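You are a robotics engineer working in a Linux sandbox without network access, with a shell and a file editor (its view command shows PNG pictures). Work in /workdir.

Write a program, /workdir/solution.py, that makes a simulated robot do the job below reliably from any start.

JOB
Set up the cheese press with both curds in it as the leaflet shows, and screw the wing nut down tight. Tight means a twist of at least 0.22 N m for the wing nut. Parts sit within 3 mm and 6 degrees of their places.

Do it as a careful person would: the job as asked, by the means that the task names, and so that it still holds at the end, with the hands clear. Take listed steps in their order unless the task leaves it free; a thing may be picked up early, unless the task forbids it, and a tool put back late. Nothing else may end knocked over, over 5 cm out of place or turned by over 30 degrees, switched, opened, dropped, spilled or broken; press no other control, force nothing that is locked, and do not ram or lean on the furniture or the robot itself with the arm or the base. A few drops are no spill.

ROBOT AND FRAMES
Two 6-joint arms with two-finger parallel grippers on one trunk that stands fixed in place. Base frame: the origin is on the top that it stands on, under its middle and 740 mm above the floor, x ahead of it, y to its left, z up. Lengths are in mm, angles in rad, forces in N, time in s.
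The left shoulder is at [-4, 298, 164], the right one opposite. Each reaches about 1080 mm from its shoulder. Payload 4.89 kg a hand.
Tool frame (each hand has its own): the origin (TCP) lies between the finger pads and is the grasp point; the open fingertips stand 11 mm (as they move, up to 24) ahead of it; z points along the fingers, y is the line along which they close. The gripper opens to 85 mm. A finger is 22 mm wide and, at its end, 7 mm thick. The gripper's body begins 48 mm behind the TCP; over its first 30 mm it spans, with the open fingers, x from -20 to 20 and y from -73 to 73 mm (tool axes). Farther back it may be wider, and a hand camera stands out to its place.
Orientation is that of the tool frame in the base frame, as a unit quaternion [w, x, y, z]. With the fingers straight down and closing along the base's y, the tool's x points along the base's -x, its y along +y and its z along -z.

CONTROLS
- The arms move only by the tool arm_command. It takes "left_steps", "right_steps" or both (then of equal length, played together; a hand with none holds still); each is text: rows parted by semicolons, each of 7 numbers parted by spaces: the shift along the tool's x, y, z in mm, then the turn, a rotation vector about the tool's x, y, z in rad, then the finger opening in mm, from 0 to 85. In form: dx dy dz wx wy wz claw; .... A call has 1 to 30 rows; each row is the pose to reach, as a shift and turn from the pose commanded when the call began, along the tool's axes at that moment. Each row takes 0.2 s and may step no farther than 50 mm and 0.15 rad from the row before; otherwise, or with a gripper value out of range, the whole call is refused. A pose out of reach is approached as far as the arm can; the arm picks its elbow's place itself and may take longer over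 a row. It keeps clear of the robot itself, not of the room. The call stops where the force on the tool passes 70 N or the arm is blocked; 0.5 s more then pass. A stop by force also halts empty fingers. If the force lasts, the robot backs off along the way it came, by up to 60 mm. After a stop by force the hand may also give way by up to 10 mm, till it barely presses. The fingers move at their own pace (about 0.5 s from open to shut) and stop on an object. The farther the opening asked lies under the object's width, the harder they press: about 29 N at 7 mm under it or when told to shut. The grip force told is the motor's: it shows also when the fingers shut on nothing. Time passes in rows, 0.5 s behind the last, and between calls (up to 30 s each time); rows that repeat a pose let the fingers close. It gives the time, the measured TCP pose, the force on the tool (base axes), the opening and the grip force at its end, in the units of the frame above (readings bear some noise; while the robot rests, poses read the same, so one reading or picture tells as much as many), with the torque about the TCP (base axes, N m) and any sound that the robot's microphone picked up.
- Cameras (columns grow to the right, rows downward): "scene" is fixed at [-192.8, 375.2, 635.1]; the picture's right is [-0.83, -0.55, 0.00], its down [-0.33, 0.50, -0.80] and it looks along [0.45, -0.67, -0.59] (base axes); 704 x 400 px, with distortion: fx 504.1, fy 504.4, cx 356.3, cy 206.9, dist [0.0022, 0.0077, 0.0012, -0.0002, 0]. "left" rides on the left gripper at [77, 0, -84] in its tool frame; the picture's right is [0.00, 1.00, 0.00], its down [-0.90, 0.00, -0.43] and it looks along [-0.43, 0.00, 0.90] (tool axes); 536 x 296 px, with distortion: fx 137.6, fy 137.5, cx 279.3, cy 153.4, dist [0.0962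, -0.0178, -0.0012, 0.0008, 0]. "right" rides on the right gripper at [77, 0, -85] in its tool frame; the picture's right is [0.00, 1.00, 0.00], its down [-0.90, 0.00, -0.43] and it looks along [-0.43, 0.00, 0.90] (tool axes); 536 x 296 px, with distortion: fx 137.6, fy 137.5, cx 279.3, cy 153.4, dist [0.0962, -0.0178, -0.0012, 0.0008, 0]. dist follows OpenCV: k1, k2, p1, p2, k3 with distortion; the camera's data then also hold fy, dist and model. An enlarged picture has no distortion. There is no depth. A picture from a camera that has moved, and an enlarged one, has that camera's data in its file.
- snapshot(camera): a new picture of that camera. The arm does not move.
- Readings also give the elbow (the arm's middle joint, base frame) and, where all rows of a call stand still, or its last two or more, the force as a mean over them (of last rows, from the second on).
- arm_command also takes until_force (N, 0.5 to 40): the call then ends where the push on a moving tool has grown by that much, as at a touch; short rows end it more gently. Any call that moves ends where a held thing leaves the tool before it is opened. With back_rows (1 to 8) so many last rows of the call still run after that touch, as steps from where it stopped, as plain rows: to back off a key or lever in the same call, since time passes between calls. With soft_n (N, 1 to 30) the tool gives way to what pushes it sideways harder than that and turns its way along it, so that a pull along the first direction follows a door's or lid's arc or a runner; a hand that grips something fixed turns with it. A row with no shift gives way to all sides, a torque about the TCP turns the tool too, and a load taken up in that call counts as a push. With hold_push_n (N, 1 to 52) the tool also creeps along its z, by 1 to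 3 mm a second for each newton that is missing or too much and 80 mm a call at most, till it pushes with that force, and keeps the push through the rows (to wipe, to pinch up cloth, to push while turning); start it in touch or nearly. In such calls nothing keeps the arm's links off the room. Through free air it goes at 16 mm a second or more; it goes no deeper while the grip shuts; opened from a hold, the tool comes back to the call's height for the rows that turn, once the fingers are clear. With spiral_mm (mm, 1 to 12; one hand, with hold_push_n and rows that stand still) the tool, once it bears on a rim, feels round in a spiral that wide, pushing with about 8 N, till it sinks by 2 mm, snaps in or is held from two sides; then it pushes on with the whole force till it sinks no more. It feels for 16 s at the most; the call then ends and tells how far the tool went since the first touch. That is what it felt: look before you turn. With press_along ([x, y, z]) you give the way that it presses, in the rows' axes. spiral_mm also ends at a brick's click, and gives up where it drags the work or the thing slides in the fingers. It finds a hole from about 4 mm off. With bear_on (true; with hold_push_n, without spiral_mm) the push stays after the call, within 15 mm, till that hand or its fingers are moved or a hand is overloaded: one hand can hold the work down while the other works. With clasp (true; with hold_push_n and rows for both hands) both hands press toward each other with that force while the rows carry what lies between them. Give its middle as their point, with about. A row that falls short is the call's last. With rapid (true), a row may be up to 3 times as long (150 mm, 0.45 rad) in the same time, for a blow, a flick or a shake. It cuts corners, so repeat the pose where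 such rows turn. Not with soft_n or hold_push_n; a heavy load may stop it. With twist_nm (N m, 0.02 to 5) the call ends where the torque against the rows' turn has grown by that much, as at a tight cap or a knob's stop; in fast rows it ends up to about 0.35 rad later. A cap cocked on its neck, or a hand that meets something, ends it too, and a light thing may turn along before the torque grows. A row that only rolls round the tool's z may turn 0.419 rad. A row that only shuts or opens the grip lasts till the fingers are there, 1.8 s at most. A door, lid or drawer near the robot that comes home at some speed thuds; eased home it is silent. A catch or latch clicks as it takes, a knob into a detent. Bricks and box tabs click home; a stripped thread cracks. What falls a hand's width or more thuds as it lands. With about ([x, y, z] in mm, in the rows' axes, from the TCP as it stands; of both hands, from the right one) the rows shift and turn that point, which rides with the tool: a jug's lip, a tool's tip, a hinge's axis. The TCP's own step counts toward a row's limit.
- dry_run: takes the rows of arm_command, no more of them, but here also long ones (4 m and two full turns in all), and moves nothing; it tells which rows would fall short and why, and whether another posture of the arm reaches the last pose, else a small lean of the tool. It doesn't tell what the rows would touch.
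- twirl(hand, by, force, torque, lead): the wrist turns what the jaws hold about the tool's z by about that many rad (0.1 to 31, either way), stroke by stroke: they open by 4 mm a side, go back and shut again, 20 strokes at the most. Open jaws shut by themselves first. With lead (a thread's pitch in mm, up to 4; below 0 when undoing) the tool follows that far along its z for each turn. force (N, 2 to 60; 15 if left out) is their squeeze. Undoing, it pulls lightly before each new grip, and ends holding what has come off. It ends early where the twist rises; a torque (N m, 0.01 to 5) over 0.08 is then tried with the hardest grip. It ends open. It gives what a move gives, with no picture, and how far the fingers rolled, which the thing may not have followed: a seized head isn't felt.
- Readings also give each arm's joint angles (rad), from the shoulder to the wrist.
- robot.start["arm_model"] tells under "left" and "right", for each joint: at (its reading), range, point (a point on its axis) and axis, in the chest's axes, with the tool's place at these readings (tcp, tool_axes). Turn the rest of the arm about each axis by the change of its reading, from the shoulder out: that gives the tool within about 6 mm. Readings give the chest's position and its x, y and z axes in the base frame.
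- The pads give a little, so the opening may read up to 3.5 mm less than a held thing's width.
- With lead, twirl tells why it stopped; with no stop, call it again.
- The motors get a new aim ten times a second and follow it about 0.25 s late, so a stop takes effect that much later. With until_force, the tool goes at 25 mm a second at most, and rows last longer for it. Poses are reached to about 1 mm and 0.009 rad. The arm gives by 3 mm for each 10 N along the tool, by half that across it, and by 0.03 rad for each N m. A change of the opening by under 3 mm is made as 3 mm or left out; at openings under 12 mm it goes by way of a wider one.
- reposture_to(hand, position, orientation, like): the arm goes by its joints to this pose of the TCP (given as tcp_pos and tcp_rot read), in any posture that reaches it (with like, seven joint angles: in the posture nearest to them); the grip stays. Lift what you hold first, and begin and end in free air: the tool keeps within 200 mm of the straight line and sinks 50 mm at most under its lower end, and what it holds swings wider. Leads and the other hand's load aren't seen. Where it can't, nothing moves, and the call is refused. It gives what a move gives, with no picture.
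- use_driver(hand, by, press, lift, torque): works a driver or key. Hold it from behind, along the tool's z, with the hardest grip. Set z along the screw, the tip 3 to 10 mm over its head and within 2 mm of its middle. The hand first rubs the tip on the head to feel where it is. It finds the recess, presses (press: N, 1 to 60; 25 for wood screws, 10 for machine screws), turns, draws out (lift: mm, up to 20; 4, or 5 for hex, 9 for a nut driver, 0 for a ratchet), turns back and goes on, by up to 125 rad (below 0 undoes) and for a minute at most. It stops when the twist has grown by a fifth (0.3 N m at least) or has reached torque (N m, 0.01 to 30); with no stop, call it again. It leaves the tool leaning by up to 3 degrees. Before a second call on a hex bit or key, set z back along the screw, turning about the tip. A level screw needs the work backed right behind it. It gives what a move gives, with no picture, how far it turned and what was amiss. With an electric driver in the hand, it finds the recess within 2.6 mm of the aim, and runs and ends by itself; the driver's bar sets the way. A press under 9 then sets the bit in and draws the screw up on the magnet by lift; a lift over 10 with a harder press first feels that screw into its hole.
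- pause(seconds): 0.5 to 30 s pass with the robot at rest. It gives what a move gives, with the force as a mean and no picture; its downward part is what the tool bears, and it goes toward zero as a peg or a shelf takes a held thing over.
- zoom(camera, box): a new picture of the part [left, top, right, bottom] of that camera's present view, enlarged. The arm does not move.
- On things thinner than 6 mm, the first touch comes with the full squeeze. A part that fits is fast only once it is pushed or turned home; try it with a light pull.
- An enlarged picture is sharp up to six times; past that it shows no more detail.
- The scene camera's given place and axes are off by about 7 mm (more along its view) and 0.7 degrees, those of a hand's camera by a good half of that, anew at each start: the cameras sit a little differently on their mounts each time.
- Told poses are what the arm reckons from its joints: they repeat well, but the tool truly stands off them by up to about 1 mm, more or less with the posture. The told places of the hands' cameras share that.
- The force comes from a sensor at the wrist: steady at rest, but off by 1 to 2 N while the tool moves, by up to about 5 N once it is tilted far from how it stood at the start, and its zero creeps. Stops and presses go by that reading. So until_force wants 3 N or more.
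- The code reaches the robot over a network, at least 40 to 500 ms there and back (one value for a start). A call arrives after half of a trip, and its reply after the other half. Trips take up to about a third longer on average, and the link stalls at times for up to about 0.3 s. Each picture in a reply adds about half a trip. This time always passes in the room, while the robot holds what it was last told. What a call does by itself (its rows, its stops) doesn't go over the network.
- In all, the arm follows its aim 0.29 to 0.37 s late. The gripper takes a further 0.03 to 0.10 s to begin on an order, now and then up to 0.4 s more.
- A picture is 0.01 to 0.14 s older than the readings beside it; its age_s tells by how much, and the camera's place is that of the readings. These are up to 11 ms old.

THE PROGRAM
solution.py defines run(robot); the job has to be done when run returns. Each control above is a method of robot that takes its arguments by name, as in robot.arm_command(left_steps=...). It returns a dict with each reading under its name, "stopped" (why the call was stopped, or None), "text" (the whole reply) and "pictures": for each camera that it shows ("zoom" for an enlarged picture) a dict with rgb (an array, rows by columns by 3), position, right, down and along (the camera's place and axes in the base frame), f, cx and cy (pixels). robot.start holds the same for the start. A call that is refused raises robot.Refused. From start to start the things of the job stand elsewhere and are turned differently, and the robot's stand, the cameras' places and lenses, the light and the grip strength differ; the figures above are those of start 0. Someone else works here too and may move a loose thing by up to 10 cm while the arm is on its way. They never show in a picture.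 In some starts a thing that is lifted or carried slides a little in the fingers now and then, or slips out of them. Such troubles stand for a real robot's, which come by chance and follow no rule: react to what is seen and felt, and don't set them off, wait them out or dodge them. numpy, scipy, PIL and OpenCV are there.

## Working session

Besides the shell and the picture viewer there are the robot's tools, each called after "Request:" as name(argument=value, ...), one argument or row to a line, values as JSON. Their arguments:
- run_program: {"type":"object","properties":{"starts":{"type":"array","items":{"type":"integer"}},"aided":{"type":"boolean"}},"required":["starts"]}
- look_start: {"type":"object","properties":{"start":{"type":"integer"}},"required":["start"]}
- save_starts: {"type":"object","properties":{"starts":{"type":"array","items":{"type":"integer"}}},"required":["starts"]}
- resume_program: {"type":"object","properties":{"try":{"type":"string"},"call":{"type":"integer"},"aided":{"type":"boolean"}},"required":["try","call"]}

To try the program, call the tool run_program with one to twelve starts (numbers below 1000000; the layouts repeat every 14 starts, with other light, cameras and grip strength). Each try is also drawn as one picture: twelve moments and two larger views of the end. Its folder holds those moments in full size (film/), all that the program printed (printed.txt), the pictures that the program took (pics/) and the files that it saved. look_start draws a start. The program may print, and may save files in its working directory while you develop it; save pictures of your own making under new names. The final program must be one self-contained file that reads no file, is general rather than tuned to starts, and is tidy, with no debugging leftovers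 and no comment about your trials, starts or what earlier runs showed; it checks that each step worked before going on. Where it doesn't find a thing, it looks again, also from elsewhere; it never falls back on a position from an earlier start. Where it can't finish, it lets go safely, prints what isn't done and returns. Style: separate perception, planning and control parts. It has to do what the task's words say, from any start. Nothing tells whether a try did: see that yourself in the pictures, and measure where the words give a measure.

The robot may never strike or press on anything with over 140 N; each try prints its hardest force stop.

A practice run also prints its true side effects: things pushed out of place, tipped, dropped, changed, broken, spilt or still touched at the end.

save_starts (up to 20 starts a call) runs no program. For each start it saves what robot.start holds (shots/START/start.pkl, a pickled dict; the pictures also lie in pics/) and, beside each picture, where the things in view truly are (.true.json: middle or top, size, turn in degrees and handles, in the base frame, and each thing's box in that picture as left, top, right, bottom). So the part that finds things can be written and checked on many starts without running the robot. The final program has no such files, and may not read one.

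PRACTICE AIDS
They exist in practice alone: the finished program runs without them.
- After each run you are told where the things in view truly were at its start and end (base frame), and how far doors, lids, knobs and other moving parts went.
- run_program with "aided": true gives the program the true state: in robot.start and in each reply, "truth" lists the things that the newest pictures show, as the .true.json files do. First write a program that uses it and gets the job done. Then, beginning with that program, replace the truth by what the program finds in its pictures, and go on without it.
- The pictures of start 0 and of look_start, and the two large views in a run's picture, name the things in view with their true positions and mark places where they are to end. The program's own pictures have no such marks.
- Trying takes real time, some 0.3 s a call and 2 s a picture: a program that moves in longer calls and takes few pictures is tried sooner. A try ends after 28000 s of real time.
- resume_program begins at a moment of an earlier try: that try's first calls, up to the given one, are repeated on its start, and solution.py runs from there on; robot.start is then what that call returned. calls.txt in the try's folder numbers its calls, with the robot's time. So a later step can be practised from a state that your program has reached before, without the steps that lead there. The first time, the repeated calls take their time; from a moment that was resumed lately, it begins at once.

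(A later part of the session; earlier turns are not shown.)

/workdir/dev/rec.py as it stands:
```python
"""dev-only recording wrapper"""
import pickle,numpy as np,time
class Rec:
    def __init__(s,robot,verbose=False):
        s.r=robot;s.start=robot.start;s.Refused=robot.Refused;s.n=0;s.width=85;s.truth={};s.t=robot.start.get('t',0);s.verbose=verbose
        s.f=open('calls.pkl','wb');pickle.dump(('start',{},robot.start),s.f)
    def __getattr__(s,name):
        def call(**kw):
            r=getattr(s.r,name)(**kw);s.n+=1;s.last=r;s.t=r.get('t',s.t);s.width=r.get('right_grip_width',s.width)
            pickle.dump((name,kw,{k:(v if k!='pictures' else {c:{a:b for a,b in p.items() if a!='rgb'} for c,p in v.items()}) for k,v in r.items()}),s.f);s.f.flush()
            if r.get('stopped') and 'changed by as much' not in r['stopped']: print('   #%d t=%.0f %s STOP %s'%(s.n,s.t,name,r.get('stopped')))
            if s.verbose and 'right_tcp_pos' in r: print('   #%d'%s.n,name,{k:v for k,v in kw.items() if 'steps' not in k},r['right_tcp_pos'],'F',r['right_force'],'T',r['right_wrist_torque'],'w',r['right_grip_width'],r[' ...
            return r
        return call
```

```bash
cd /workdir; cat src/s2a_arm.py src/s2b_plan.py
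```

```text
# ======================================================================================
# PLANNING
# ======================================================================================

# The mast between the arms, as capsules: two end points and a radius.
MAST = np.array([(0, 0, 0, 0, 0, 60, 52), (-70, 0, 108, 66, 0, 108, 28), (5, 0, 105, -170, 0, 890, 22)], float)


def capsule_distance(points, capsules):
    """How far each point lies outside the nearest capsule."""
    start, axis = capsules[:, :3], capsules[:, 3:6] - capsules[:, :3]
    offset = points[:, None] - start
    share = np.clip((offset * axis).sum(axis=-1) / (axis * axis).sum(axis=-1), 0, 1)
    return (length(offset - share[..., None] * axis) - capsules[:, 6]).min(axis=1)


def beads(capsules, spacing=25.0):
    """Centres and radii of balls that fill the capsules."""
    centres = [np.linspace(c[:3], c[3:6], int(length(c[3:6] - c[:3]) / spacing) + 2) for c in capsules]
    return np.vstack(centres), np.concatenate([np.full(len(p), c[6]) for p, c in zip(centres, capsules)])


class Arm:
    """Kinematics of one arm with the elbow up and the wrist reaching outward."""

    def __init__(self, start, hand):
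        chain = start["arm_model"][hand]
        joints = np.array(chain["point"])[[0, 1, 3, 4, 5, 6]]
        self.limits = np.array(chain["range"])[[0, 1, 3, 4, 5, 6]]
        self.mirror = np.diag([1.0, 1.0 if hand == "right" else -1.0, 1.0, 1.0])
        self.foot = joints[0] + start["chest position"]
        across = np.array(chain["axis"][1])
        reach = [length(np.cross(b - a, across)) for a, b in zip(joints[1:3], joints[2:4])]
        self.upper, self.fore = reach
        self.side = abs((joints[4] - joints[0]) @ across)
        self.knuckle = abs((joints[5] - joints[4]) @ chain["axis"][5])
        self.hand = abs((chain["tcp"] - joints[4]) @ chain["axis"][6])

    def frames(self, joints):
        """Poses of the shoulder, the elbow, the two wrist joints and the tool."""
        swing, lift, bend, pitch, roll, twist = joints
        shoulder = turn(Z * swing)
        elbow = shoulder @ turn(Y * lift) @ shift(z=self.upper)
        wrist = elbow @ turn(Y * bend) @ shift(z=self.fore) @ turn(-Y * pitch)
        centre = wrist @ shift(self.knuckle, self.side)
        tool = centre @ turn(X * (PI / 2 - roll)) @ turn(Y * PI) @ turn(Z * twist) @ shift(z=self.hand)
        return [shift(*self.foot) @ self.mirror @ frame @ self.mirror
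                for frame in (shoulder, elbow, wrist, centre, tool)]

    def tool(self, joints):
        return self.frames(joints)[-1]

    def solve(self, tool):
        """The joint angles for a tool pose, or None where it isn't reached with some room to spare."""
        tool = self.mirror @ shift(*-self.foot) @ tool @ self.mirror
        centre = tool[:3, 3] - self.hand * tool[:3, 2]
        if length(centre[:2]) < self.side + 20:
            return None
        swing = np.arctan2(centre[1], centre[0]) - np.arcsin(self.side / length(centre[:2]))
        tool = turn(-Z * swing) @ tool
        approach = tool[:3, 2]
        dip = np.arctan2(-approach[0], -approach[2])
        roll = np.arccos(np.clip(approach[1], -1, 1))
        twist = yaw_of(inverse(turn(Y * dip) @ turn(X * (PI / 2 - roll)) @ turn(Y * PI)) @ tool)
        wrist = tool[:3, 3] - self.hand * approach - self.knuckle * turn(Y * dip)[:3, 0]
        cosine = (wrist[0] ** 2 + wrist[2] ** 2 - self.upper ** 2 - self.fore ** 2) / (2 * self.upper * self.fore)
        if abs(cosine) > 0.97:
            return None
        bend = np.arccos(cosine)
        lift = np.arctan2(wrist[0], wrist[2]) - np.arctan2(self.fore * np.sin(bend), self.upper + self.fore * cosine)
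        joints = np.array([swing, lift, bend, lift + bend - dip, roll, twist])
        inside = (joints > self.limits[:, 0] + 0.04) & (joints < self.limits[:, 1] - 0.04)
        return joints if inside.all() and 0.35 < roll < PI - 0.35 else None

    def sweep(self, start, goal):
        """Poses from start to goal: a straight line if it is short, else by the joints. None if out of reach."""
        first, last = self.solve(start), self.solve(goal)
        if first is None or last is None:
            return None
        count = int(max(length((goal - start)[:3, 3]) / 25, abs(last - first).max() / 0.15)) + 1
        if count <= 7 and length(rotation_of(inverse(start) @ goal)) < 0.5:
            return [between(start, goal, k / count) for k in range(1, count + 1)]
        return [self.tool(first + (last - first) * k / count) for k in range(1, count)] + [goal]

    def capsules(self, joints):
        """The links: the first four up to the elbow, the last three the wrist."""
        shoulder, elbow, wrist, centre, tool = self.frames(joints)
        inward = Y * self.mirror[1, 1]

        def link(frame, start, other, end, radius):
            return [*apply(frame, start), *apply(other, end), radius]

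        return np.array([link(shoulder, -150 * Z, shoulder, 20 * Z, 62),
                         link(shoulder, 38 * inward, shoulder, 158 * inward, 60),
                         link(shoulder, 138 * inward, elbow, 138 * inward, 50),
                         link(elbow, 27 * inward, elbow, 147 * inward, 55),
                         link(elbow, 7 * inward, wrist, 7 * inward, 38),
                         link(wrist, -13 * inward, wrist, 127 * inward, 40),
                         link(wrist, self.side * inward - 10 * X, centre, 10 * X, 40),
                         link(tool, -(self.hand + 20) * Z, tool, -165 * Z, 40)])


CAMERA = shift(77, 0, -84.5) @ turn(-Y * np.arcsin(0.43)) @ turn(Z * PI / 2)   # roughly, in the tool frame
HAND_SKIN = gripper(OPEN)[1].surface(25.0)
ARM_BERTH = 22.0   # the robot keeps its arms this much farther from each other than from the mast
LOW = 45.0   # up to this height the pictures overstate what lies about


class Space:
    """Tells how much room the right arm has among a set of things."""

    def __init__(self, arm, fixtures, solid_points, low_points):
        self.arm, self.fixtures, self.solid, self.low = arm, fixtures, solid_points, low_points
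        self.tall = solid_points[solid_points[:, 2] > 70][::3]

    def spare(self, tool, opening, load=None):
        """The room beyond the least that is allowed: all but the last entry have to be above zero.

        load is a held part, with its pose in the tool frame. The last entry is for low clutter.
        """
        joints = self.arm.solve(tool)
        if joints is None:
            return np.full(8, -100.0)
        back, (tips, body, _) = inverse(tool), gripper(round(opening))

        def gap(solid, points, frame=back):
            local = apply(frame, points)
            low, high = solid.bounds
            local = local[((local > low - 30) & (local < high + 30)).all(axis=1)]
            return min(solid.distance(local).min(initial=30), 30)

        links, skin = self.arm.capsules(joints), apply(tool, HAND_SKIN)
        centres, radii = beads(links[4:])
        wrist = radii >= 40
        own = min(capsule_distance(skin, links[:3]).min(),
                  (capsule_distance(centres[wrist], links[:3]) - radii[wrist]).min())
        every, every_radii = beads(links[2:], 40)
        fixed = min(capsule_distance(skin, self.fixtures).min(),
                    (capsule_distance(every, self.fixtures) - every_radii).min() - 15)
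        reach = min(capsule_distance(self.tall, links[4:]).min(initial=99), (centres[:, 2] - radii).min() - LOW)
        floor = min(apply(tool, tips.corners)[:, 2].min() + 1.5 * length(tool[:2, 2]) - 0.7, skin[:, 2].min() - 8)
        carried, low = 30.0, min(gap(tips, self.low), gap(body, self.low))
        if load:
            pose, cloud = tool @ load.pose, apply(tool, load.cloud[::7])
            carried = min(gap(load.shape.solid, self.solid, inverse(pose)), cloud[:, 2].min(),
                          capsule_distance(cloud, np.vstack([links[:3], self.fixtures])).min())
            low = min(low, gap(load.shape.solid, self.low, inverse(pose)))
        return np.array([gap(tips, self.solid) - 0.8, gap(body, self.solid) - 4.5, floor, reach - 12,
                         own - 33, fixed - 15, carried, low])

    def discomfort(self, tools, opening):
        """A cost for standing at all these poses; infinite where one of them isn't allowed."""
        cost = 0.0
        for tool in tools:
            spare = self.spare(tool, opening)
            if spare[:-1].min() < 0:
                return np.inf
            cost = max(cost, np.exp(-spare / 10).clip(0, 3).sum() + 0.03 * self.arm.solve(tool)[5] ** 2)
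        return cost

    def route(self, start, goal, opening, load=None):
        """Legs from start to goal, each a list of poses, no higher than they need to be; None if there is no way."""
        ends = [(tool, self.spare(tool, opening, load)) for tool in (start, goal)]
        if ends[1][1][:-1].min() < -3.5:
            return None

        def roomy(tool, margin):
            need = [np.minimum([15, 15, 15, 10, 0, 10, 15, 15], margin),
                    *(spare - 1 + 0.01 * margin * flat_gap(end, tool) for end, spare in ends)]
            return (self.spare(tool, opening, load) >= np.min(need, axis=0)).all()

        def raised(tool, height, aside):
            """The pose at that height, moved away from the arm's foot and the mast if it is near them."""
            offsets = (tool[:3, 3] - [self.arm.foot, np.zeros(3)]) * [1, 1, 0]
            away = unit((offsets / length(offsets)[:, None] ** 4).sum(axis=0)) * (length(offsets).min() < 330)
            return shift(*away * aside + Z * max(height - tool[2, 3], 0)) @ tool

        def rise(a, b):
            count = int(length(a[:3, 3] - b[:3, 3]) / 15) + 1
            return [between(a, b, k / count) for k in range(1, count + 1)]

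        lowest = min(start[2, 3], goal[2, 3])
        if flat_gap(start, goal) > 130:   # things may have been moved since they were seen
            hang = max((tool[2, 3] - apply(tool, load.cloud)[:, 2].min() for tool in (start, goal) if load), default=0)
            lowest = max(lowest, MOULD.height + 12 + hang if load else ROD_TOP + 50)
        heights = np.arange(lowest, max(lowest + 1, 430), 30)
        for margin, aside, height in itertools.product((15, 4, 0.5), (0, 70, 180), heights):
            a, b = raised(start, height, aside), raised(goal, height, aside)
            legs = [rise(start, a), self.arm.sweep(a, b), rise(b, goal)]
            if legs[1] and all(roomy(tool, margin) for tool in [*legs[1][::3], *itertools.chain(*legs)]):
                return legs
        return None


@dataclass
class Hold:
    """A way to hold a part: the point between the pads, and how far the fingertips reach past it.

    With a heading of zero the fingers close along the part's y.
    """
    width: float
    opening: float
    point: tuple
    bite: float
    cost: float = 0.0
    heading: float = 0.0

    def tool(self, tilt):
        """The tool's pose in the part's frame."""
        return tool_down(self.point, self.heading, tilt) @ shift(z=self.bite - finger_reach(self.width))


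HOLDS = {
    PAN: [Hold(2, 16, (x, y, z), bite, cost) for y in (-41, 41)
          for x, z, bite, cost in ((30, 13, 2.4, 0), (-30, 13, 2.4, 1), (0, 12, 1.5, 2))],
    MOULD: [Hold(65, OPEN, (0, 0, 52), 10)],
    CURD: [Hold(55, 76, (0, 0, 35), 5), Hold(55, 76, (0, 0, 24), 8, 6)],
    FOLLOWER: [Hold(22, 44, (0, 0, 34), 10), Hold(22, 44, (0, 0, 32), 5, 3)],
    BAR: [Hold(30, 52, (x, 0, 9), 6, cost) for x, cost in ((0, 0), (28, 1), (-28, 2))],
    SPRING: [Hold(19, 40, (0, 0, 18), 8), Hold(19, 40, (0, 0, 18), 3, 1), Hold(19, 40, (0, 0, 15), 0, 2)],
    WASHER: [Hold(28, 46, (0, 0, 2), 3.5), Hold(28, 46, (0, 0, 2), 1.1, 1)],
    NUT: [Hold(18, 36, (0, 0, 6), 3.3), Hold(18, 36, (0, 0, 9), 2, 1),
          *(Hold(43.2, 58, (0, y, 11.5), 0, 5 + y, PI / 2 + roll) for y in (0, 1.5, 3) for roll in (0, 0.3, -0.3))],
}
TILTS = (0.0, 0.25, -0.25, 0.45, -0.45, 0.65, -0.65, 0.8, -0.8, -0.95)
STANDOFF = 45.0
WING_ROOM = 60.0   # the opening at which the fingers pass round the nut's wings


@dataclass(eq=False)
class Seat:
    """Where a part belongs on the press. The heights are those of its underside."""
    shape: Shape
    offset: float   # along the board, from the rod
    level: float    # when it is home
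    entry: float    # where it first meets what guides it

    def home(self, press):
        return press @ shift(self.offset, 0, self.level)


@dataclass
class Grasp:
    hold: Hold
    part: np.ndarray   # the part's pose, in the guise that tool refers to
    tool: np.ndarray   # the tool's pose in the part's frame
    cost: float


def backed(tool, distance):
    return tool @ shift(z=-distance)


def way_to_take(space, part, hold, tilt):
    """The roomiest grasp with that hold and tilt, or None."""
    grip = hold.tool(tilt)
    own = apply(inverse(grip), part.shape.cloud)
    if min(solid.distance(own).min() for solid in gripper(round(hold.opening))) < 0.5:
        return None
    best = Grasp(hold, part.pose, grip, np.inf)
    for pose in part.shape.guises(part.pose):
        tool = pose @ grip
        if abs(tool[2, 1]) < 0.25 and tool[2, 2] < -0.3:
            cost = space.discomfort([tool, backed(tool, STANDOFF)], hold.opening)
            cost += hold.cost + 2 * abs(tilt) + 2 * (1 + tool[2, 2]) + 3 * abs(tool[2, 1])
            if cost < best.cost and (space.spare(tool, hold.width)[[0, 2]] > [-1, 0]).all():
                best = Grasp(hold, pose, grip, cost)
    return best if np.isfinite(best.cost) else None


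def can_take(space, part):
    return any(way_to_take(space, part, hold, tilt) for tilt, hold in itertools.product(TILTS, HOLDS[part.shape]))


def release_pose(shape, target, grip, rim, opening):
    """Where the tool lets go: with the part at the target, or higher if the fingers would meet a rim."""
    tool = target @ grip
    tips = apply(tool, gripper(round(opening))[0].corners)[:, 2].min()
    return shift(z=max(rim + 1.5 - tips, 0) if shape is CURD else 0) @ tool


def way_to_set(space, shape, target, entry, hold, grip):
    """The cost and the guise of the target in which the hand has most room all the way down."""
    best, opening = (np.inf, None), min(hold.opening, hold.width + 12)
    for pose in shape.guises(target):
        if pose[2, 2] > 0:
            tool, top = release_pose(shape, pose, grip, entry, hold.width), shift(z=entry + 10 - pose[2, 3]) @ pose @ grip
            cost = space.discomfort([tool, between(tool, top, 0.5), top, shift(z=30) @ tool], opening)
            if cost < best[0]:
                best = cost, pose
    return best


def screwed(pose, axis, angle):
    """The pose after a clockwise turn by that angle down the thread, which stands at axis."""
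    return shift(z=-PITCH * angle / (2 * PI)) @ axis @ turn(-Z * angle) @ inverse(axis) @ pose


def way_to_screw(space, poses, grip):
    """Of the nut's poses, the one from which the hand turns it farthest and with most room, and that angle."""
    best = np.inf, None, 0.0
    for pose in poses:
        cost, wrist = 0.0, None
        for angle in np.linspace(0, PI, 9):
            tool = screwed(pose @ grip, pose, angle)
            cost = max(cost, space.discomfort([tool], WING_ROOM))
            if not np.isfinite(cost) or (angle and space.arm.solve(tool)[5] < wrist):
                break
            wrist = space.arm.solve(tool)[5]
            if angle and cost - 3 * angle < best[0]:
                best = cost - 3 * angle, pose, angle
    return best[1:]


def is_home(shape, pose, home):
    """Whether a measured pose is the home pose, with a margin for the measure's error."""
    error = min((inverse(home) @ guise for guise in shape.guises(pose)), key=lambda e: length(rotation_of(e)))
    middle = Z * shape.height / 2
    x, y, z = apply(error, middle) - middle
    play = 5.0 if shape in (CURD, FOLLOWER, SPRING) else 2.5   # a wall or the rod keeps these in place
    return np.hypot(x, y) < play and -4.5 < z < 2.2 and lean_of(error) < 0.085 and (
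        shape not in (PAN, BAR) or abs(yaw_of(error)) < 0.06)


def choose_grasp(space, part, seat, press):
    """The best grasp for a loose part, and whether it also serves to seat the part."""
    direct, indirect = [], []
    for tilt, hold in itertools.product(TILTS, HOLDS[part.shape]):
        if any(cost < hold.cost + 2 * abs(tilt) + 1 for cost, _ in direct):
            continue
        grasp = way_to_take(space, part, hold, tilt)
        if grasp:
            indirect.append((grasp.cost, grasp))
            if not (tilt or hold.heading) or part.shape not in (PAN, NUT):
                cost, _ = way_to_set(space, part.shape, seat.home(press), seat.entry, hold, grasp.tool)
                if np.isfinite(cost):
                    direct.append((grasp.cost + cost / 2, grasp))
    if not indirect:
        return None, False
    return min(direct or indirect, key=lambda way: way[0])[1], bool(direct)


def vantages(space, tool, opening, load, target, screens, through=False):
    """Two poses near tool and turned like it that together show best where the target is.

    With through, the second one is tool itself.
    """
    level = turn(Z * yaw_of(tool))[:3, :3]
    offsets = [level @ step for step in itertools.product((0, -70, -35, 35, 70), (0, -75, 75), (0, 35, 70))]
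    poses, knowledge = [], []
    for offset in offsets:
        pose = shift(*offset) @ tool
        if offset.any() and min(space.spare(shift(z=z) @ pose, opening, load)[:-1].min() for z in (0, 60)) < 5:
            continue
        camera = pose @ CAMERA
        points = apply(target.pose, target.shape.outline(apply(inverse(target.pose), camera[:3, 3]))[0])
        local = apply(inverse(camera), points)
        own = [(gripper(round(opening))[2], pose)] + ([(load.shape.solid, pose @ load.pose)] if load else [])
        seen = (abs(local[:, :2]) < [1.3, 0.85] * local[:, 2:]).all(axis=1)
        seen &= ~hidden(points, camera[:3, 3], [*own, *screens], 2.0)
        ray = target.middle - camera[:3, 3]
        poses.append(pose)
        knowledge.append(seen.mean() ** 2 * (np.eye(3) - np.outer(unit(ray), unit(ray))) * (200 / length(ray)) ** 2)

    def doubt(pair):
        a, b = pair
        spread = np.diag(np.linalg.inv(knowledge[a] + knowledge[b] + 0.01 * np.eye(3))) @ [1, 1, 0.4]
        return np.log(spread) + (flat_gap(poses[a], poses[b]) + 1.5 * length((poses[b] - tool)[:3, 3])) / 600

    pairs = itertools.product(range(len(poses)), range(1 if through else len(poses)))
    return [poses[k] for k in min(pairs, key=doubt)]


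def free_spot(space, part, hold, grip, press):
    """An upright pose on the bare table for a part, where the hand can set it down and take it well."""
    taken = cKDTree(np.vstack([space.solid, space.low])[:, :2])
    spots = [np.array([x, y, 0.0]) for x in range(120, 500, 20) for y in range(-480, 200, 20)]
    spots = [spot for spot in spots if length((spot - space.arm.foot)[:2]) > 270 and length(spot) > 190]
    room = taken.query(np.array(spots)[:, :2])[0].clip(0, part.shape.radius + 50)
    detour = np.array([length(spot - part.pose[:3, 3]) + length(spot - press[:3, 3]) for spot in spots])
    for k in np.argsort(detour / 40 - room)[:60]:
        for yaw in np.arange(0, part.shape.period or 0.1, PI / 6):
            pose = placed(spots[k], yaw)
            if taken.query(apply(pose, part.shape.cloud)[:, :2])[0].min() > 12:
                _, pose = way_to_set(space, part.shape, pose, 0.0, hold, grip)
                if pose is not None and any(way_to_take(space, Part(part.shape, pose), h, 0.0)
                                            for h in HOLDS[part.shape] if not h.cost):
                    return pose
    return None
```

```bash
cd /workdir; cat src/s1a_fit.py src/s1b_scan.py
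```

```text
# ======================================================================================
# PERCEPTION
# ======================================================================================

def camera_pose(picture):
    """The camera's pose as the robot tells it."""
    u, _, v = np.linalg.svd(np.array([picture[key] for key in ("right", "down", "along")]).T)
    pose = shift(*picture["position"])
    pose[:3, :3] = u @ v
    return pose


@dataclass
class Mount:
    """How the camera truly sits, relative to its told pose."""
    error: np.ndarray = field(default_factory=lambda: np.eye(4))


class View:
    """A picture without distortion.

    What is known to stand in its way is given as screens, (solid, pose) pairs, and as balls.
    """

    def __init__(self, picture, mount, screens=(), balls=None):
        self.rgb, self.told, self.mount = picture["rgb"], camera_pose(picture), mount
        self.focal, self.centre = picture["f"], np.array([picture["cx"], picture["cy"]]) - 0.5
        self.screens = list(screens)
        self.open = np.zeros(self.rgb.shape[:2], np.uint8)
        self.open[3:-3, 3:-3] = 1
        if balls:
            self.cover(*balls)
        smooth = cv2.GaussianBlur(self.rgb.astype(np.float32), (0, 0), 0.9)
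        red, green, blue = np.log(smooth + 4).transpose(2, 0, 1)
        self.tints = np.dstack([red - green, blue - green, green])
        channels = smooth @ np.array([[0.4, 0.4, 0.4], [1, -1, 0], [0.35, 0.35, -0.7]], np.float32).T
        level = cv2.GaussianBlur(channels[..., 0], (0, 0), 5)[..., None] + 30
        self.slopes = [cv2.Sobel(channels, -1, dx, 1 - dx) / (8 * level) for dx in (1, 0)]
        self.grain = float(np.percentile(np.hypot(*map(length, self.slopes)), 35))

    @property
    def camera(self):
        return self.told @ self.mount.error

    @property
    def eye(self):
        return self.camera[:3, 3]

    def project(self, points):
        local = apply(inverse(self.camera), points)
        return local[..., :2] / np.maximum(local[..., 2:], 1) * self.focal + self.centre

    def rays(self, pixels):
        flat = (np.asarray(pixels, float) - self.centre) / self.focal
        return np.concatenate([flat, np.ones_like(flat[..., :1])], axis=-1) @ self.camera[:3, :3].T

    def cover(self, centres, radii):
        height, width = self.open.shape
        rays = unit(self.rays(np.dstack(np.meshgrid(np.arange(1.5, width, 4), np.arange(1.5, height, 4)))))
        offsets = centres - self.eye
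        clear = (rays @ offsets.T < np.sqrt(np.maximum(length(offsets) ** 2 - radii ** 2, 0))).all(axis=2)
        self.open &= np.kron(clear, np.ones((4, 4), np.uint8))[:height, :width]

    def sample(self, points):
        """The pixels (rows, columns) at which the points show, and whether they do."""
        pixels = np.rint(self.project(points)).astype(int).clip(0, np.array(self.open.shape[::-1]) - 1)
        index = pixels[..., 1], pixels[..., 0]
        return index, self.open[index] > 0

    def sees(self, points, screens=()):
        return self.sample(points)[1] & ~hidden(points, self.eye, [*self.screens, *screens])

    def edges(self, pixels, normals, reach):
        """Offsets (px) and weights of the clearest edges that cross each normal."""
        steps = np.arange(-reach, reach + 0.1, 0.5)
        grid = (pixels[:, None] + steps[:, None] * normals[:, None]).astype(np.float32)
        dx, dy = (cv2.remap(slope, grid[..., 0], grid[..., 1], cv2.INTER_CUBIC) for slope in self.slopes)
        nx, ny = normals.T[..., None, None]
        across, along = length(dx * nx + dy * ny), length(dy * nx - dx * ny)
        before, middle, after = across[:, :-2], across[:, 1:-1], across[:, 2:]
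        clear = np.maximum(middle - 1.5 * along[:, 1:-1] - self.grain, 0)
        weight = np.where((middle > before) & (middle >= after), clear / (clear + 0.006 + self.grain), 0)
        offset = steps[1:-1] + 0.25 * (after - before) / np.maximum(2 * middle - before - after, 1e-9)
        best = np.argsort(-weight, axis=1)[:, :8]
        return np.take_along_axis(offset, best, 1).clip(-reach, reach), np.take_along_axis(weight, best, 1)


def hidden(points, eye, screens, grow=1.0):
    """Which points lie behind one of the (solid, pose) pairs."""
    result = np.zeros(len(points), bool)
    for solid, pose in screens:
        back = inverse(pose)
        result |= solid.hides(apply(back, points), apply(back, eye), grow)
    return result


class Trace:
    """A shape's outline in a view and the edges found near it, measured in mm across the line of sight."""

    def __init__(self, shape, pose, view, screens, reach):
        points, tangents = shape.outline(apply(inverse(pose), view.eye))
        points, tangents = apply(pose, points), tangents @ pose[:3, :3].T
        seen = view.sees(points, screens)
        self.points, tangents = points[seen], tangents[seen]
        if not seen.any():
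            return
        camera = view.camera
        pixels = view.project(self.points)
        normals = unit(view.project(self.points + 0.1 * tangents) - pixels) @ np.array([[0, 1], [-1, 0]])
        self.pixel = apply(inverse(camera), self.points)[:, 2] / view.focal
        recede = -(normals * (pixels - view.centre)).sum(axis=1) / view.focal
        self.gradient = np.c_[normals, recede] @ camera[:3, :3].T
        offsets, self.weights = view.edges(pixels, normals, int(np.clip(reach / self.pixel.min(), 5, 90)))
        self.offsets = offsets * self.pixel[:, None]

    def jacobian(self, frame):
        """How the outline moves with shifts along the frame's axes and turns about them."""
        return np.hstack([self.gradient @ frame[:3, :3],
                          np.cross(self.points - frame[:3, 3], self.gradient) @ frame[:3, :3]])


class Evidence:
    """Several traces as one problem, linear in the unknowns."""

    def __init__(self, traces, jacobians):
        self.jacobian = np.vstack(jacobians)
        self.offsets, self.weights = (np.vstack([getattr(t, key) for t in traces]) for key in ("offsets", "weights"))
        self.sigma = np.hypot(0.9 * np.concatenate([t.pixel for t in traces]), 0.15)

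    def agreement(self, change, widen=1.0):
        misses = self.offsets - (self.jacobian @ change)[:, None]
        return self.weights * np.exp(-0.5 * (misses / (widen * self.sigma[:, None])) ** 2)

    def search(self, slack):
        """The best change within the slack, by a swarm that draws together."""
        random = np.random.default_rng(0)
        rows = np.arange(len(self.sigma))
        scatter = length(self.jacobian * slack)
        bins = np.linspace(-4, 4, 241)
        swarm = random.normal(size=(2500, len(slack))) * 1.2
        for spread in (0.3, 0.2, 0.13, 0.08, 0.05, 0.03, 0.02):
            width = np.hypot(self.sigma, 0.7 * spread * scatter)
            span = scatter + self.sigma
            misses = self.offsets[:, None] - (bins * span[:, None])[..., None]
            table = (self.weights[:, None] * np.exp(-0.5 * (misses / width[:, None, None]) ** 2)).max(axis=2)
            cells = np.rint(((swarm * slack) @ self.jacobian.T / span + 4) * 30).astype(int).clip(0, 240)
            score = table[rows, cells].mean(axis=1) - 0.004 * (swarm ** 2).sum(axis=1)
            best = swarm[np.argsort(-score)[:30]]
            swarm = np.vstack([best, np.repeat(best, 25, axis=0) + random.normal(size=(750, len(slack))) * spread])
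        return best[0] * slack

    def settle(self, slack, done):
        """The change that brings the outline onto its nearest edges; done is the change made so far."""
        change = np.zeros(len(slack))
        scaled = self.jacobian * slack
        for widen in (2.0, 1.6, 1.3, 1.0, 1.0):
            agreement = self.agreement(change, widen)
            nearest = agreement.argmax(axis=1)[:, None]
            weight = np.take_along_axis(agreement, nearest, 1)[:, 0] / self.sigma ** 2 / 3
            target = np.take_along_axis(self.offsets, nearest, 1)[:, 0]
            change = slack * np.linalg.solve(scaled.T * weight @ scaled + np.eye(len(slack)),
                                             scaled.T * weight @ target - done / np.maximum(slack, 1e-9))
        return change


def nudged(pose, frame, change):
    return frame @ shift(*change[:3]) @ turn(change[3:]) @ inverse(frame) @ pose


def fit(shape, pose, views, slack, frame=None, screens=()):
    """Fit a shape's outline to the views, starting at pose.

    slack tells how far it may shift along and turn about the axes of frame (by default the base's
    axes at the part's middle). Returns the pose and the share of the outline that lies on edges.
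    """
    slack, done = np.array(slack, float), np.zeros(6)
    if frame is None:
        frame = shift(*apply(pose, Z * shape.height / 2))
    wide = 3 * (length(slack[:3]) + length(slack[3:]) * shape.radius / 2)
    for reach in (wide, 2.0, 1.0, 1.0):
        traces = [t for t in (Trace(shape, pose, view, screens, reach) for view in views) if len(t.points)]
        if sum(len(t.points) for t in traces) < 20:
            return pose, 0.0
        evidence = Evidence(traces, [t.jacobian(frame) for t in traces])
        change = evidence.search(slack) if reach is wide else evidence.settle(slack, done)
        pose, done = nudged(pose, frame, change), done + change
    return pose, float(evidence.agreement(change, 1.3).max(axis=1).mean())


def calibrate(mount, sightings):
    """Correct the camera's mount so that parts fit in all their views at once.

    sightings are (part, its views, its slack). The parts' poses are corrected too. Returns the fit's quality.
    """
    slack = np.concatenate([[4, 4, 4, 0.007, 0.007, 0.007], *(own for _, _, own in sightings)])
    done = np.zeros(len(slack))
    for round_ in range(6):
        traces, jacobians = [], []
        for k, (part, views, _) in enumerate(sightings, 1):
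            for view in views:
                seen = part.pose
                if round_ < 2:
                    loose = np.array([4, 4, 2, 0, 0, 0.02 * bool(part.shape.period)]) / (1 + 2 * round_)
                    seen, quality = fit(part.shape, seen, [view], loose)
                    if quality < 0.35:
                        continue
                trace = Trace(part.shape, seen, view, (), 1.5)
                if len(trace.points) < 20:
                    continue
                jacobian = np.zeros((len(trace.points), len(slack)))
                jacobian[:, :6] = -trace.jacobian(view.camera)
                jacobian[:, 6 * k:6 * k + 6] = trace.jacobian(shift(*part.pose[:3, 3]))
                if round_ < 2:
                    moved = trace.points - apply(part.pose @ inverse(seen), trace.points)
                    trace.offsets = np.tile((moved * trace.gradient).sum(axis=1)[:, None], trace.offsets.shape[1])
                    trace.pixel = trace.pixel + 3.0 / (1 + 4 * round_)
                traces.append(trace)
                jacobians.append(jacobian)
        if not traces:
            return 0.0
        evidence = Evidence(traces, jacobians)
        change = evidence.settle(slack, done)
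        done += change
        mount.error = mount.error @ shift(*change[:3]) @ turn(change[3:6])
        for k, (part, _, _) in enumerate(sightings, 1):
            part.pose = nudged(part.pose, shift(*part.pose[:3, 3]), change[6 * k:6 * k + 6])
    return float(evidence.agreement(change, 1.3).max(axis=1).mean())


# Colours as View.tints has them, less the table's: redness, blueness and brightness; then the leeway in hue.
COLOURS = {PRESS: (0.49, -0.38, -0.15, 0.13), PAN: (0.19, 0.09, -0.05, 0.16), MOULD: (0.20, 0.09, 0.25, 0.10),
           CURD: (0.23, 0.04, 0.65, 0.13), FOLLOWER: (0.40, -0.21, 0.05, 0.12), BAR: (0.46, -0.40, -0.55, 0.18),
           SPRING: (0.87, 0.00, -0.60, 0.30), WASHER: (0.30, 0.03, -0.05, 0.14), NUT: (0.35, -0.62, -0.60, 0.33),
           SLATE: (0.14, 0.19, 0.05, 0.08), PEG_BLOCK: (0.30, -0.12, -0.05, 0.10)}
PEG_TOP = 20.0   # where the washer waits
TIPPED = {MOULD: Y * PI / 2, CURD: Y * PI / 2, SPRING: Y * PI / 2, NUT: X * PI / 2, FOLLOWER: Y * 2.046}   # the turns
CELL = 2.5
FOUND = 0.32   # the least agreement with the pictures at which a part counts as seen
ZENITH = np.array([0.1, 0.1, 1e5])


def table_colour(views):
    tints = np.vstack([view.tints[::4, ::4].reshape(-1, 3) for view in views])
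    colour = np.median(tints[(tints[:, 0] < -0.07) & (tints[:, 1] < 0.02)], axis=0)
    return np.median(tints[length(tints[:, :2] - colour[:2]) < 0.12], axis=0)


def is_table(tints):
    """Whether colours, less the table's, show the bare table."""
    return length(tints[..., :2]) < 0.125 - 0.04 * tints[..., 2].clip(-1.5, 0)


def likeness(shape, tints):
    *colour, leeway = COLOURS[shape]
    return np.exp(-0.5 * length((tints - np.float32(colour)) / np.float32([leeway, leeway, 0.7])) ** 2)


def face(shape, pose, eye):
    """Points on the side of a part that the eye sees, a little inside its outline."""
    points = shape.cloud[::len(shape.cloud) // 400 + 1]
    local_eye = apply(inverse(pose), eye)
    points = points[~shape.solid.hides(points, local_eye, -0.3)]
    depth = shape.solid.distance(points - 1.5 * unit(local_eye - points))
    return apply(pose, points[depth <= np.median(depth) + 0.1])


def surface_tints(part, views, table, screens=()):
    tints = [np.zeros((0, 3))]
    for view in views:
        points = face(part.shape, part.pose, view.eye)
        tints.append(view.tints[view.sample(points[view.sees(points, screens)])[0]] - table)
    return np.vstack(tints)


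def on_table(shape):
    """The slack of a part that stands on the table."""
    return [5, 5, 0.4, 0, 0, 0.05 if shape.period else 0]


def stances(shape):
    """The ways in which a loose part may rest."""
    poses = [np.eye(4), shift(z=PEG_TOP)] if shape is WASHER else [np.eye(4)]
    for side in (1, -1)[:2 - shape.reversible] if shape in TIPPED else ():
        tipped = turn(side * TIPPED[shape])
        cloud = apply(tipped, shape.cloud)
        poses.append(shift(*-cloud.mean(axis=0)[:2], -cloud[:, 2].min()) @ tipped)
    return poses


class Scan:
    """The table as a set of views shows it, on a grid of cells."""

    def __init__(self, views, table):
        self.views, self.table = views, table
        x, y = np.meshgrid(np.arange(-120, 740, CELL), np.arange(-800, 340, CELL))
        self.cells = np.dstack([x, y, 0 * x])
        self.levels = {}
        self.bare = ndimage.binary_opening(self.shows_table(self.cells) > 0, np.ones((3, 3)))
        patches, _ = ndimage.label(self.bare)
        main = patches == np.bincount(patches[self.bare], minlength=2).argmax()
        self.top = self.region(cv2.boxPoints(cv2.minAreaRect(self.cells[main][:, :2].astype(np.float32))))

    def region(self, points, grow=0.0):
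        """The cells under the hull of the points."""
        mask = np.zeros(self.cells.shape[:2], np.uint8)
        corners = np.rint((points[:, :2] - self.cells[0, 0, :2]) / CELL).astype(np.int32)
        cv2.fillConvexPoly(mask, cv2.convexHull(corners), 1)
        return ndimage.distance_transform_edt(1 - mask) * CELL <= grow if mask.any() else mask > 0

    def shows_table(self, points):
        """How many views see the bare table through each point."""
        count = 0
        for view in self.views:
            index, seen = view.sample(points)
            count += seen & ndimage.binary_erosion(is_table(view.tints - self.table), np.ones((3, 3)))[index]
        return count

    def level(self, z):
        """For each cell at that height: the edge that the views agree on, with its angle doubled, and the colour."""
        if z not in self.levels:
            edges, tints, count = 0, 0, 0
            for view in self.views:
                pixels = view.project(self.cells + Z * z).astype(np.float32)
                seen, tint, dx, dy = (cv2.remap(image, pixels, None, cv2.INTER_NEAREST)
                                      for image in (view.open, view.tints, *view.slopes))
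                by_y, by_x = np.gradient(pixels, axis=(0, 1))
                along = by_x + 1j * by_y
                doubled = ((dx * along[..., :1] + dy * along[..., 1:]) ** 2).sum(axis=2)
                clear = np.maximum(np.sqrt((dx * dx + dy * dy).sum(axis=2)) - 1.5 * view.grain, 0)
                edges += seen * doubled / (abs(doubled) + 1e-12) * clear / (clear + 0.02)
                tints += seen[..., None] * (tint - self.table)
                count += seen.astype(np.float32)
            self.levels[z] = edges / (count + 1), tints / np.maximum(count, 1)[..., None]
        return self.levels[z]

    @staticmethod
    def gather(layer, points, weights):
        """For each cell, the weighted mean of layer(z) over the points, taken as offsets from the cell."""
        steps = np.rint(points[:, :2] / CELL).astype(int)
        reach, heights = abs(steps).max(), 8 * np.rint(points[:, 2] / 8).astype(int)
        total = 0
        for z in np.unique(heights):
            kernel = np.zeros((2 * reach + 1,) * 2, np.float32)
            np.add.at(kernel, tuple((steps[heights == z] + reach).T[::-1]), weights[heights == z])
            total += cv2.filter2D(np.ascontiguousarray(layer(z)), -1, kernel, borderType=cv2.BORDER_CONSTANT)
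        return total / len(points)

    def guesses(self, shape, stance, allowed, count):
        """The poses in that stance whose outline and colour from above match best, with their scores."""
        colour = functools.lru_cache(maxsize=None)(lambda z: likeness(shape, self.level(z)[1]))
        yaws = np.arange(0, PI if lean_of(stance) else shape.period or 0.01, np.clip(9 / shape.radius, 0.1, 0.4))
        eye = apply(inverse(stance), ZENITH)
        points, tangents = shape.outline(eye)
        points, tangents = apply(stance, points), tangents @ stance[:3, :3].T
        level = (points[:, 2] > 3) & (points[:, 2] < 70) & (abs(tangents[:, 2]) < 0.8)
        top = face(shape, stance, ZENITH)
        top = top[top[:, 2] < 70]
        low, high = top.min(axis=0) - 9, top.max(axis=0) + 9
        border = np.vstack([side for side, _ in rectangle(*(high - low)[:2] / 2, np.median(top[:, 2]))])
        patch = np.vstack([top, border + (low + high) * [0.5, 0.5, 0]])
        contrast = np.r_[np.full(len(top), 1 / len(top)), np.full(len(border), -1 / len(border))] * len(patch)
        scores = []
        for yaw in yaws:
            doubled = -np.exp(2j * (np.arctan2(tangents[level, 1], tangents[level, 0]) + yaw))
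            outline = apply(turn(Z * yaw), points[level])
            scores.append(self.gather(lambda z: self.level(z)[0].real, outline, doubled.real)
                          + self.gather(lambda z: self.level(z)[0].imag, outline, doubled.imag)
                          + 0.6 * self.gather(colour, apply(turn(Z * yaw), patch), contrast))
        best, turned = np.max(scores, axis=0) * allowed, np.argmax(scores, axis=0)
        found = []
        for _ in range(count):
            cell = np.unravel_index(best.argmax(), best.shape)
            found.append((best[cell], placed(self.cells[cell], yaws[turned[cell]]) @ stance))
            best[length(self.cells - self.cells[cell]) < min(shape.radius, 30)] = 0
        return found

    def calibrate(self):
        """Correct the camera's mount roughly, from the parts that are found even without that."""
        parts = [Part(shape, pose) for shape, count in ((PRESS, 1), (PAN, 1), (MOULD, 2))
                 for _, pose in self.guesses(shape, np.eye(4), self.top, count)]
        calibrate(self.views[0].mount, [(part, self.views, on_table(part.shape)) for part in parts])

    def verify(self, shape, pose, screens, askew=False):
        """Fit a guess to the views. Returns how well outline and colour agree, and the part."""
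        screens = [(solid, place) for solid, place in screens if flat_gap(place, pose) < 170]
        spin = min(3 / shape.radius, 0.2) if shape.period or lean_of(pose) > 0.5 else 0
        rise = 0.5 if shape in (PRESS, SLATE, PEG_BLOCK) else 4
        fitted, quality = fit(shape, pose, self.views, [2.5, 2.5, rise, 0, 0, spin], screens=screens)
        if askew or shape is CURD or (shape is NUT and lean_of(pose) > 0.5):
            tilt = min(4 / shape.radius, 0.12)
            leaning, better = fit(shape, fitted, self.views, [2.5, 2.5, 3, tilt, tilt, 3 * spin], screens=screens)
            if better > quality + 0.04:
                fitted, quality = leaning, better
        part = Part(shape, fitted)
        tints = surface_tints(part, self.views, self.table, screens)
        if not len(tints) or part.cloud[:, 2].min() < -6:
            return 0.0, part
        return quality * np.sqrt(np.median(likeness(shape, tints))), part

    def find_press(self, before=None, riders=()):
        """The press's pose, or None. riders are the parts that were on it when it stood at the pose before."""
        poses = [pose for _, pose in self.guesses(PRESS, np.eye(4), self.top, 3)]
        if before is not None:
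            poses = [before, *(placed(pose[:3, 3], yaw_of(before) + wrapped(yaw_of(pose) - yaw_of(before), PI))
                               for pose in poses)]
        fits = [self.verify(PRESS, pose, [(part.shape.solid, pose @ inverse(before) @ part.pose) for part in riders])
                for pose in poses]
        log("find", "press", fits)
        merit, press = max(fits, key=lambda entry: entry[0])
        return press.pose if merit > FOUND else None

    def find(self, shape, count, known, hints=()):
        """Up to count parts of that shape, apart from the known ones. hints are further poses to try."""
        allowed, screens = self.top.copy(), [part.screen for part in known]
        for part in known:
            if part.shape not in (SLATE, PEG_BLOCK):
                allowed &= ~self.region(part.cloud, 5)
        guesses = [guess for stance in stances(shape) for guess in self.guesses(shape, stance, allowed, count + 2)]
        least = 0.6 * max(score for score, _ in guesses)
        fits = [self.verify(shape, pose, screens) for score, pose in guesses if score > least]
        fits += [self.verify(shape, pose, screens, askew=True) for pose in hints]
        log("find", shape.name, fits)
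        found = []
        for merit, part in sorted(fits, key=lambda entry: -entry[0]):
            if merit > FOUND and all(length(part.middle - other.middle) > 1.6 * shape.radius for other in found):
                found.append(part)
        return found[:count]

    def clutter(self, known, robot):
        """Points on whatever else stands on the table, as tall as the views leave room for.

        robot is the capsules that stand on the table.
        """
        suspect = self.top & ~self.bare
        for part in known:
            suspect &= ~self.region(part.cloud, 7)
        points = self.cells[suspect]
        screens = [part.screen for part in known]
        seen = sum(view.sample(points)[1] & ~hidden(points, view.eye, screens, 4.0) for view in self.views)
        suspect[suspect] = (seen > 0) & (capsule_distance(points + 10 * Z, robot) > 25)
        suspect = ndimage.binary_dilation(ndimage.binary_opening(suspect, np.ones((4, 4))))[::3, ::3]
        columns = self.cells[::3, ::3][suspect][:, None] + np.arange(4, 290, 8.0)[:, None] * Z
        filled = np.logical_and.accumulate(self.shows_table(columns) == 0, axis=1)
        heights = np.zeros(suspect.shape, int)
        heights[suspect] = filled.sum(axis=1)
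        buried = ndimage.minimum_filter(heights, 3)[suspect] - 1
        return columns[filled & (np.arange(filled.shape[1]) >= buried[:, None])]
```

```bash
cd /workdir; cat dev/drv.py dev/mk.py dev/ed.py dev/whole.py; ls dev
```

```text
"""dev driver: logging, overlays, checkpoints"""
import sys; sys.path.insert(0,'/workdir/dev')
import sol, pickle, os, time, traceback
from viz import *
from rec import Rec
LOG=[sys.stdout];R=[None];T0=time.time()
SH={s.name:s for s in(PRESS,PAN,MOULD,CURD,FOLLOWER,BAR,SPRING,WASHER,NUT,SLATE,PEG_BLOCK)}
def fmt(a):
    if isinstance(a,(float,np.floating)): return '%.2f'%a
    if isinstance(a,list) and a and isinstance(a[0],tuple) and isinstance(a[0][-1],Part): return ' '.join('%.2f@%s'%(m,p.middle.round().astype(int).tolist()) for m,p in sorted(a,key=lambda e:-e[0])[:4])
    return str(a)
def pic(v): return dict(rgb=v.rgb,position=v.told[:3,3],right=v.told[:3,0],down=v.told[:3,1],along=v.told[:3,2],f=v.focal,cx=v.centre[0]+.5,cy=v.centre[1]+.5)
def log(*a,show=None,truth=(),checkpoint=None,show_all=False):
    extra=[(t['centre'][2],t['yaw']) for t in R[0].last.get('truth') or [] if t['name'] in truth] if truth else []
    print('[#%d]'%R[0].n,*map(fmt,a),*extra,flush=True,file=LOG[0])
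    if a[0] in('trouble','tight','aside','slid','no grip','no route'): print('[#%d]'%R[0].n,*map(fmt,a))
    if show:
        views,shape,pose,screens=show
        name='v%03d_%s_%s'%(R[0].n,a[0],shape.name.split()[-1])
        pickle.dump((a[0],shape.name,pose,views[0].mount.error,[(pic(v),[p for _,p in v.screens],R[0].width) for v in views]),open(name+'.pkl','wb'))
        cv2.imwrite(name+'.jpg',np.hstack([cv2.resize(overlay(v,[(shape,pose)],screens),(1072,588)) for v in views[-3:]]))
    if a[0] in('stock','built','trouble','mount'): save(R[1],a[0])
sol.log=log
def save(w,tag):
    P=lambda L:[(p.shape.name,p.pose) for p in L]
    st=dict(mount=w.mount.error,fixtures=w.fixtures,clutter=w.clutter,press=w.press and w.press.pose,loose=P(w.loose),props=P(w.props),table=w.table,hold=w.hold,depth=w.depth_error,
        built=[(LEAFLET.index(s),p.pose) for s,p in w.built.items()],load=w.load and (w.load.shape.name,w.load.pose),aim=w.hand.aim,opening=w.hand.opening,holding=w.hand.holding,start=R[0].start0)
    if tag=='stock': st['overview']=[(pic(v),v.screens[0][1],v.open) for v in w.overview]
    pickle.dump(st,open('state_%03d_%s.pkl'%(R[0].n,tag),'wb')); print('   t=%.0f real=%.0f'%(R[0].t,time.time()-T0),file=LOG[0])
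def restore(robot,f):
    st=pickle.load(open(f,'rb'));now=robot.start;robot.start=robot.start0=st['start']
    w=Workshop(robot);R[1:]=[w]
    if 'right_tcp_pos' not in now: now=robot.pause(seconds=.5)
    w.hand.note(now);w.hand.aim=st['aim'];w.mount.error=st['mount'];w.fixtures=st['fixtures'];w.clutter=st['clutter'];w.press=st['press'] is not None and Part(PRESS,st['press']) or None
    w.loose=[Part(SH[n],p) for n,p in st['loose']];w.props=[Part(SH[n],p) for n,p in st['props']];w.built={LEAFLET[k]:Part(LEAFLET[k].shape,p) for k,p in st['built']}
    w.load=st['load'] and Part(SH[st['load'][0]],st['load'][1]);w.hand.opening=st['opening'];w.hand.holding=st['holding'];w.table=st['table'];w.hold=st['hold'];w.depth_error=st.get('depth',0)
    for p,tool,op in st.get('overview',[]): w.overview.append(View(p,w.mount));w.overview[-1].open=op
    return w
def whole(robot):
    LOG[0]=open('log.txt','w')
    R[0]=Rec(robot);R[0].start0=robot.start;init=Workshop.__init__
    def hook(self,r): init(self,r);R[1:]=[self]
    Workshop.__init__=hook
    sol.run(R[0])
def resume(robot,f,recover=False,steps=99):
    LOG[0]=open('log.txt','w')
    R[0]=Rec(robot);R[0].n=int(f.split('state_')[1][:3]);w=restore(R[0],f)
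    if recover: w.recover()
    for seat in [s for s in LEAFLET if s not in w.built][:steps]: w.persist(w.fit_part,seat);log('built',seat.shape.name)
    if len(w.built)==len(LEAFLET): w.persist(w.tighten)
    w.stand_down()
class Fake:
    def __init__(s,st): s.start=st;s.n=0;s.t=0;s.width=85
def offline(f):
    R[0]=Fake(pickle.load(open(f,'rb'))['start']);return restore(R[0],f)
import sys,glob,re
src=''.join(open(f).read() for f in sorted(glob.glob('/workdir/src/s*.py')))
open('/workdir/dev/sol.py','w').write(src)
clean=''.join(l for l in src.splitlines(True) if not re.match(r'\s*log\(',l))
compile(clean,'x','exec');open('/workdir/dev/final.py','w').write(clean)
def sub(f,a,b):
    f='/workdir/src/'+[x for x in __import__('os').listdir('/workdir/src') if x.startswith(f)][0]
    s=open(f).read(); assert s.count(a)==1,(f,a,s.count(a)); open(f,'w').write(s.replace(a,b))
import sys; sys.path.insert(0,'/workdir/dev')
from drv import whole
def run(robot): whole(robot)
__pycache__
a.png
b.png
ba0.py
c.png
cal004.npy
calls.py
cover.py
cq.py
cq2.py
data.py
det_11.pkl
det_28.pkl
det_29.pkl
det_30.pkl
det_31.pkl
det_32.pkl
det_33.pkl
det_34.pkl
det_35.pkl
det_36.pkl
det_38.pkl
det_40.pkl
det_41.pkl
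det_9.pkl
drv.py
dry.py
e1.py
e2.py
e3.py
ed.py
err.py
final.py
geo.py
geo2.py
k1.txt
k2.txt
kin.py
lay.py
lay2.py
lib0.py
mast.py
mk.py
mont.py
mount_11.npy
mount_28.npy
mount_29.npy
mount_30.npy
mount_31.npy
mount_32.npy
mount_33.npy
mount_34.npy
mount_35.npy
mount_36.npy
mount_38.npy
mount_40.npy
mount_41.npy
mount_9.npy
o_bar1.png
o_base1.png
o_base2.png
o_blk1.png
o_crd1.png
o_fol1.png
o_fol2.png
o_mld1.png
o_mld2.png
o_nut1.png
o_nut2.png
o_pan1.png
o_pan2.png
o_rod1.png
o_rod2.png
o_spr1.png
o_wash1.png
place_err.py
r1.png
r2.png
r3.png
r4.png
r5.png
r6.png
rec.py
rectify.py
scenes0.png
scenes1.png
scenes2.png
scenes3.png
seat_err.py
sol.py
t1.py
t10.py
t11.py
t12.py
t13.py
t2.py
t3.py
t4.py
t5.py
t6.py
t7.py
t8.py
t9.py
tq.py
tr.py
u1.py
u2.py
u3.py
u4.py
u5.py
u6.py
u7.py
u8.py
viz.py
w1.py
w2.py
w3.py
whole.py
why.py
```

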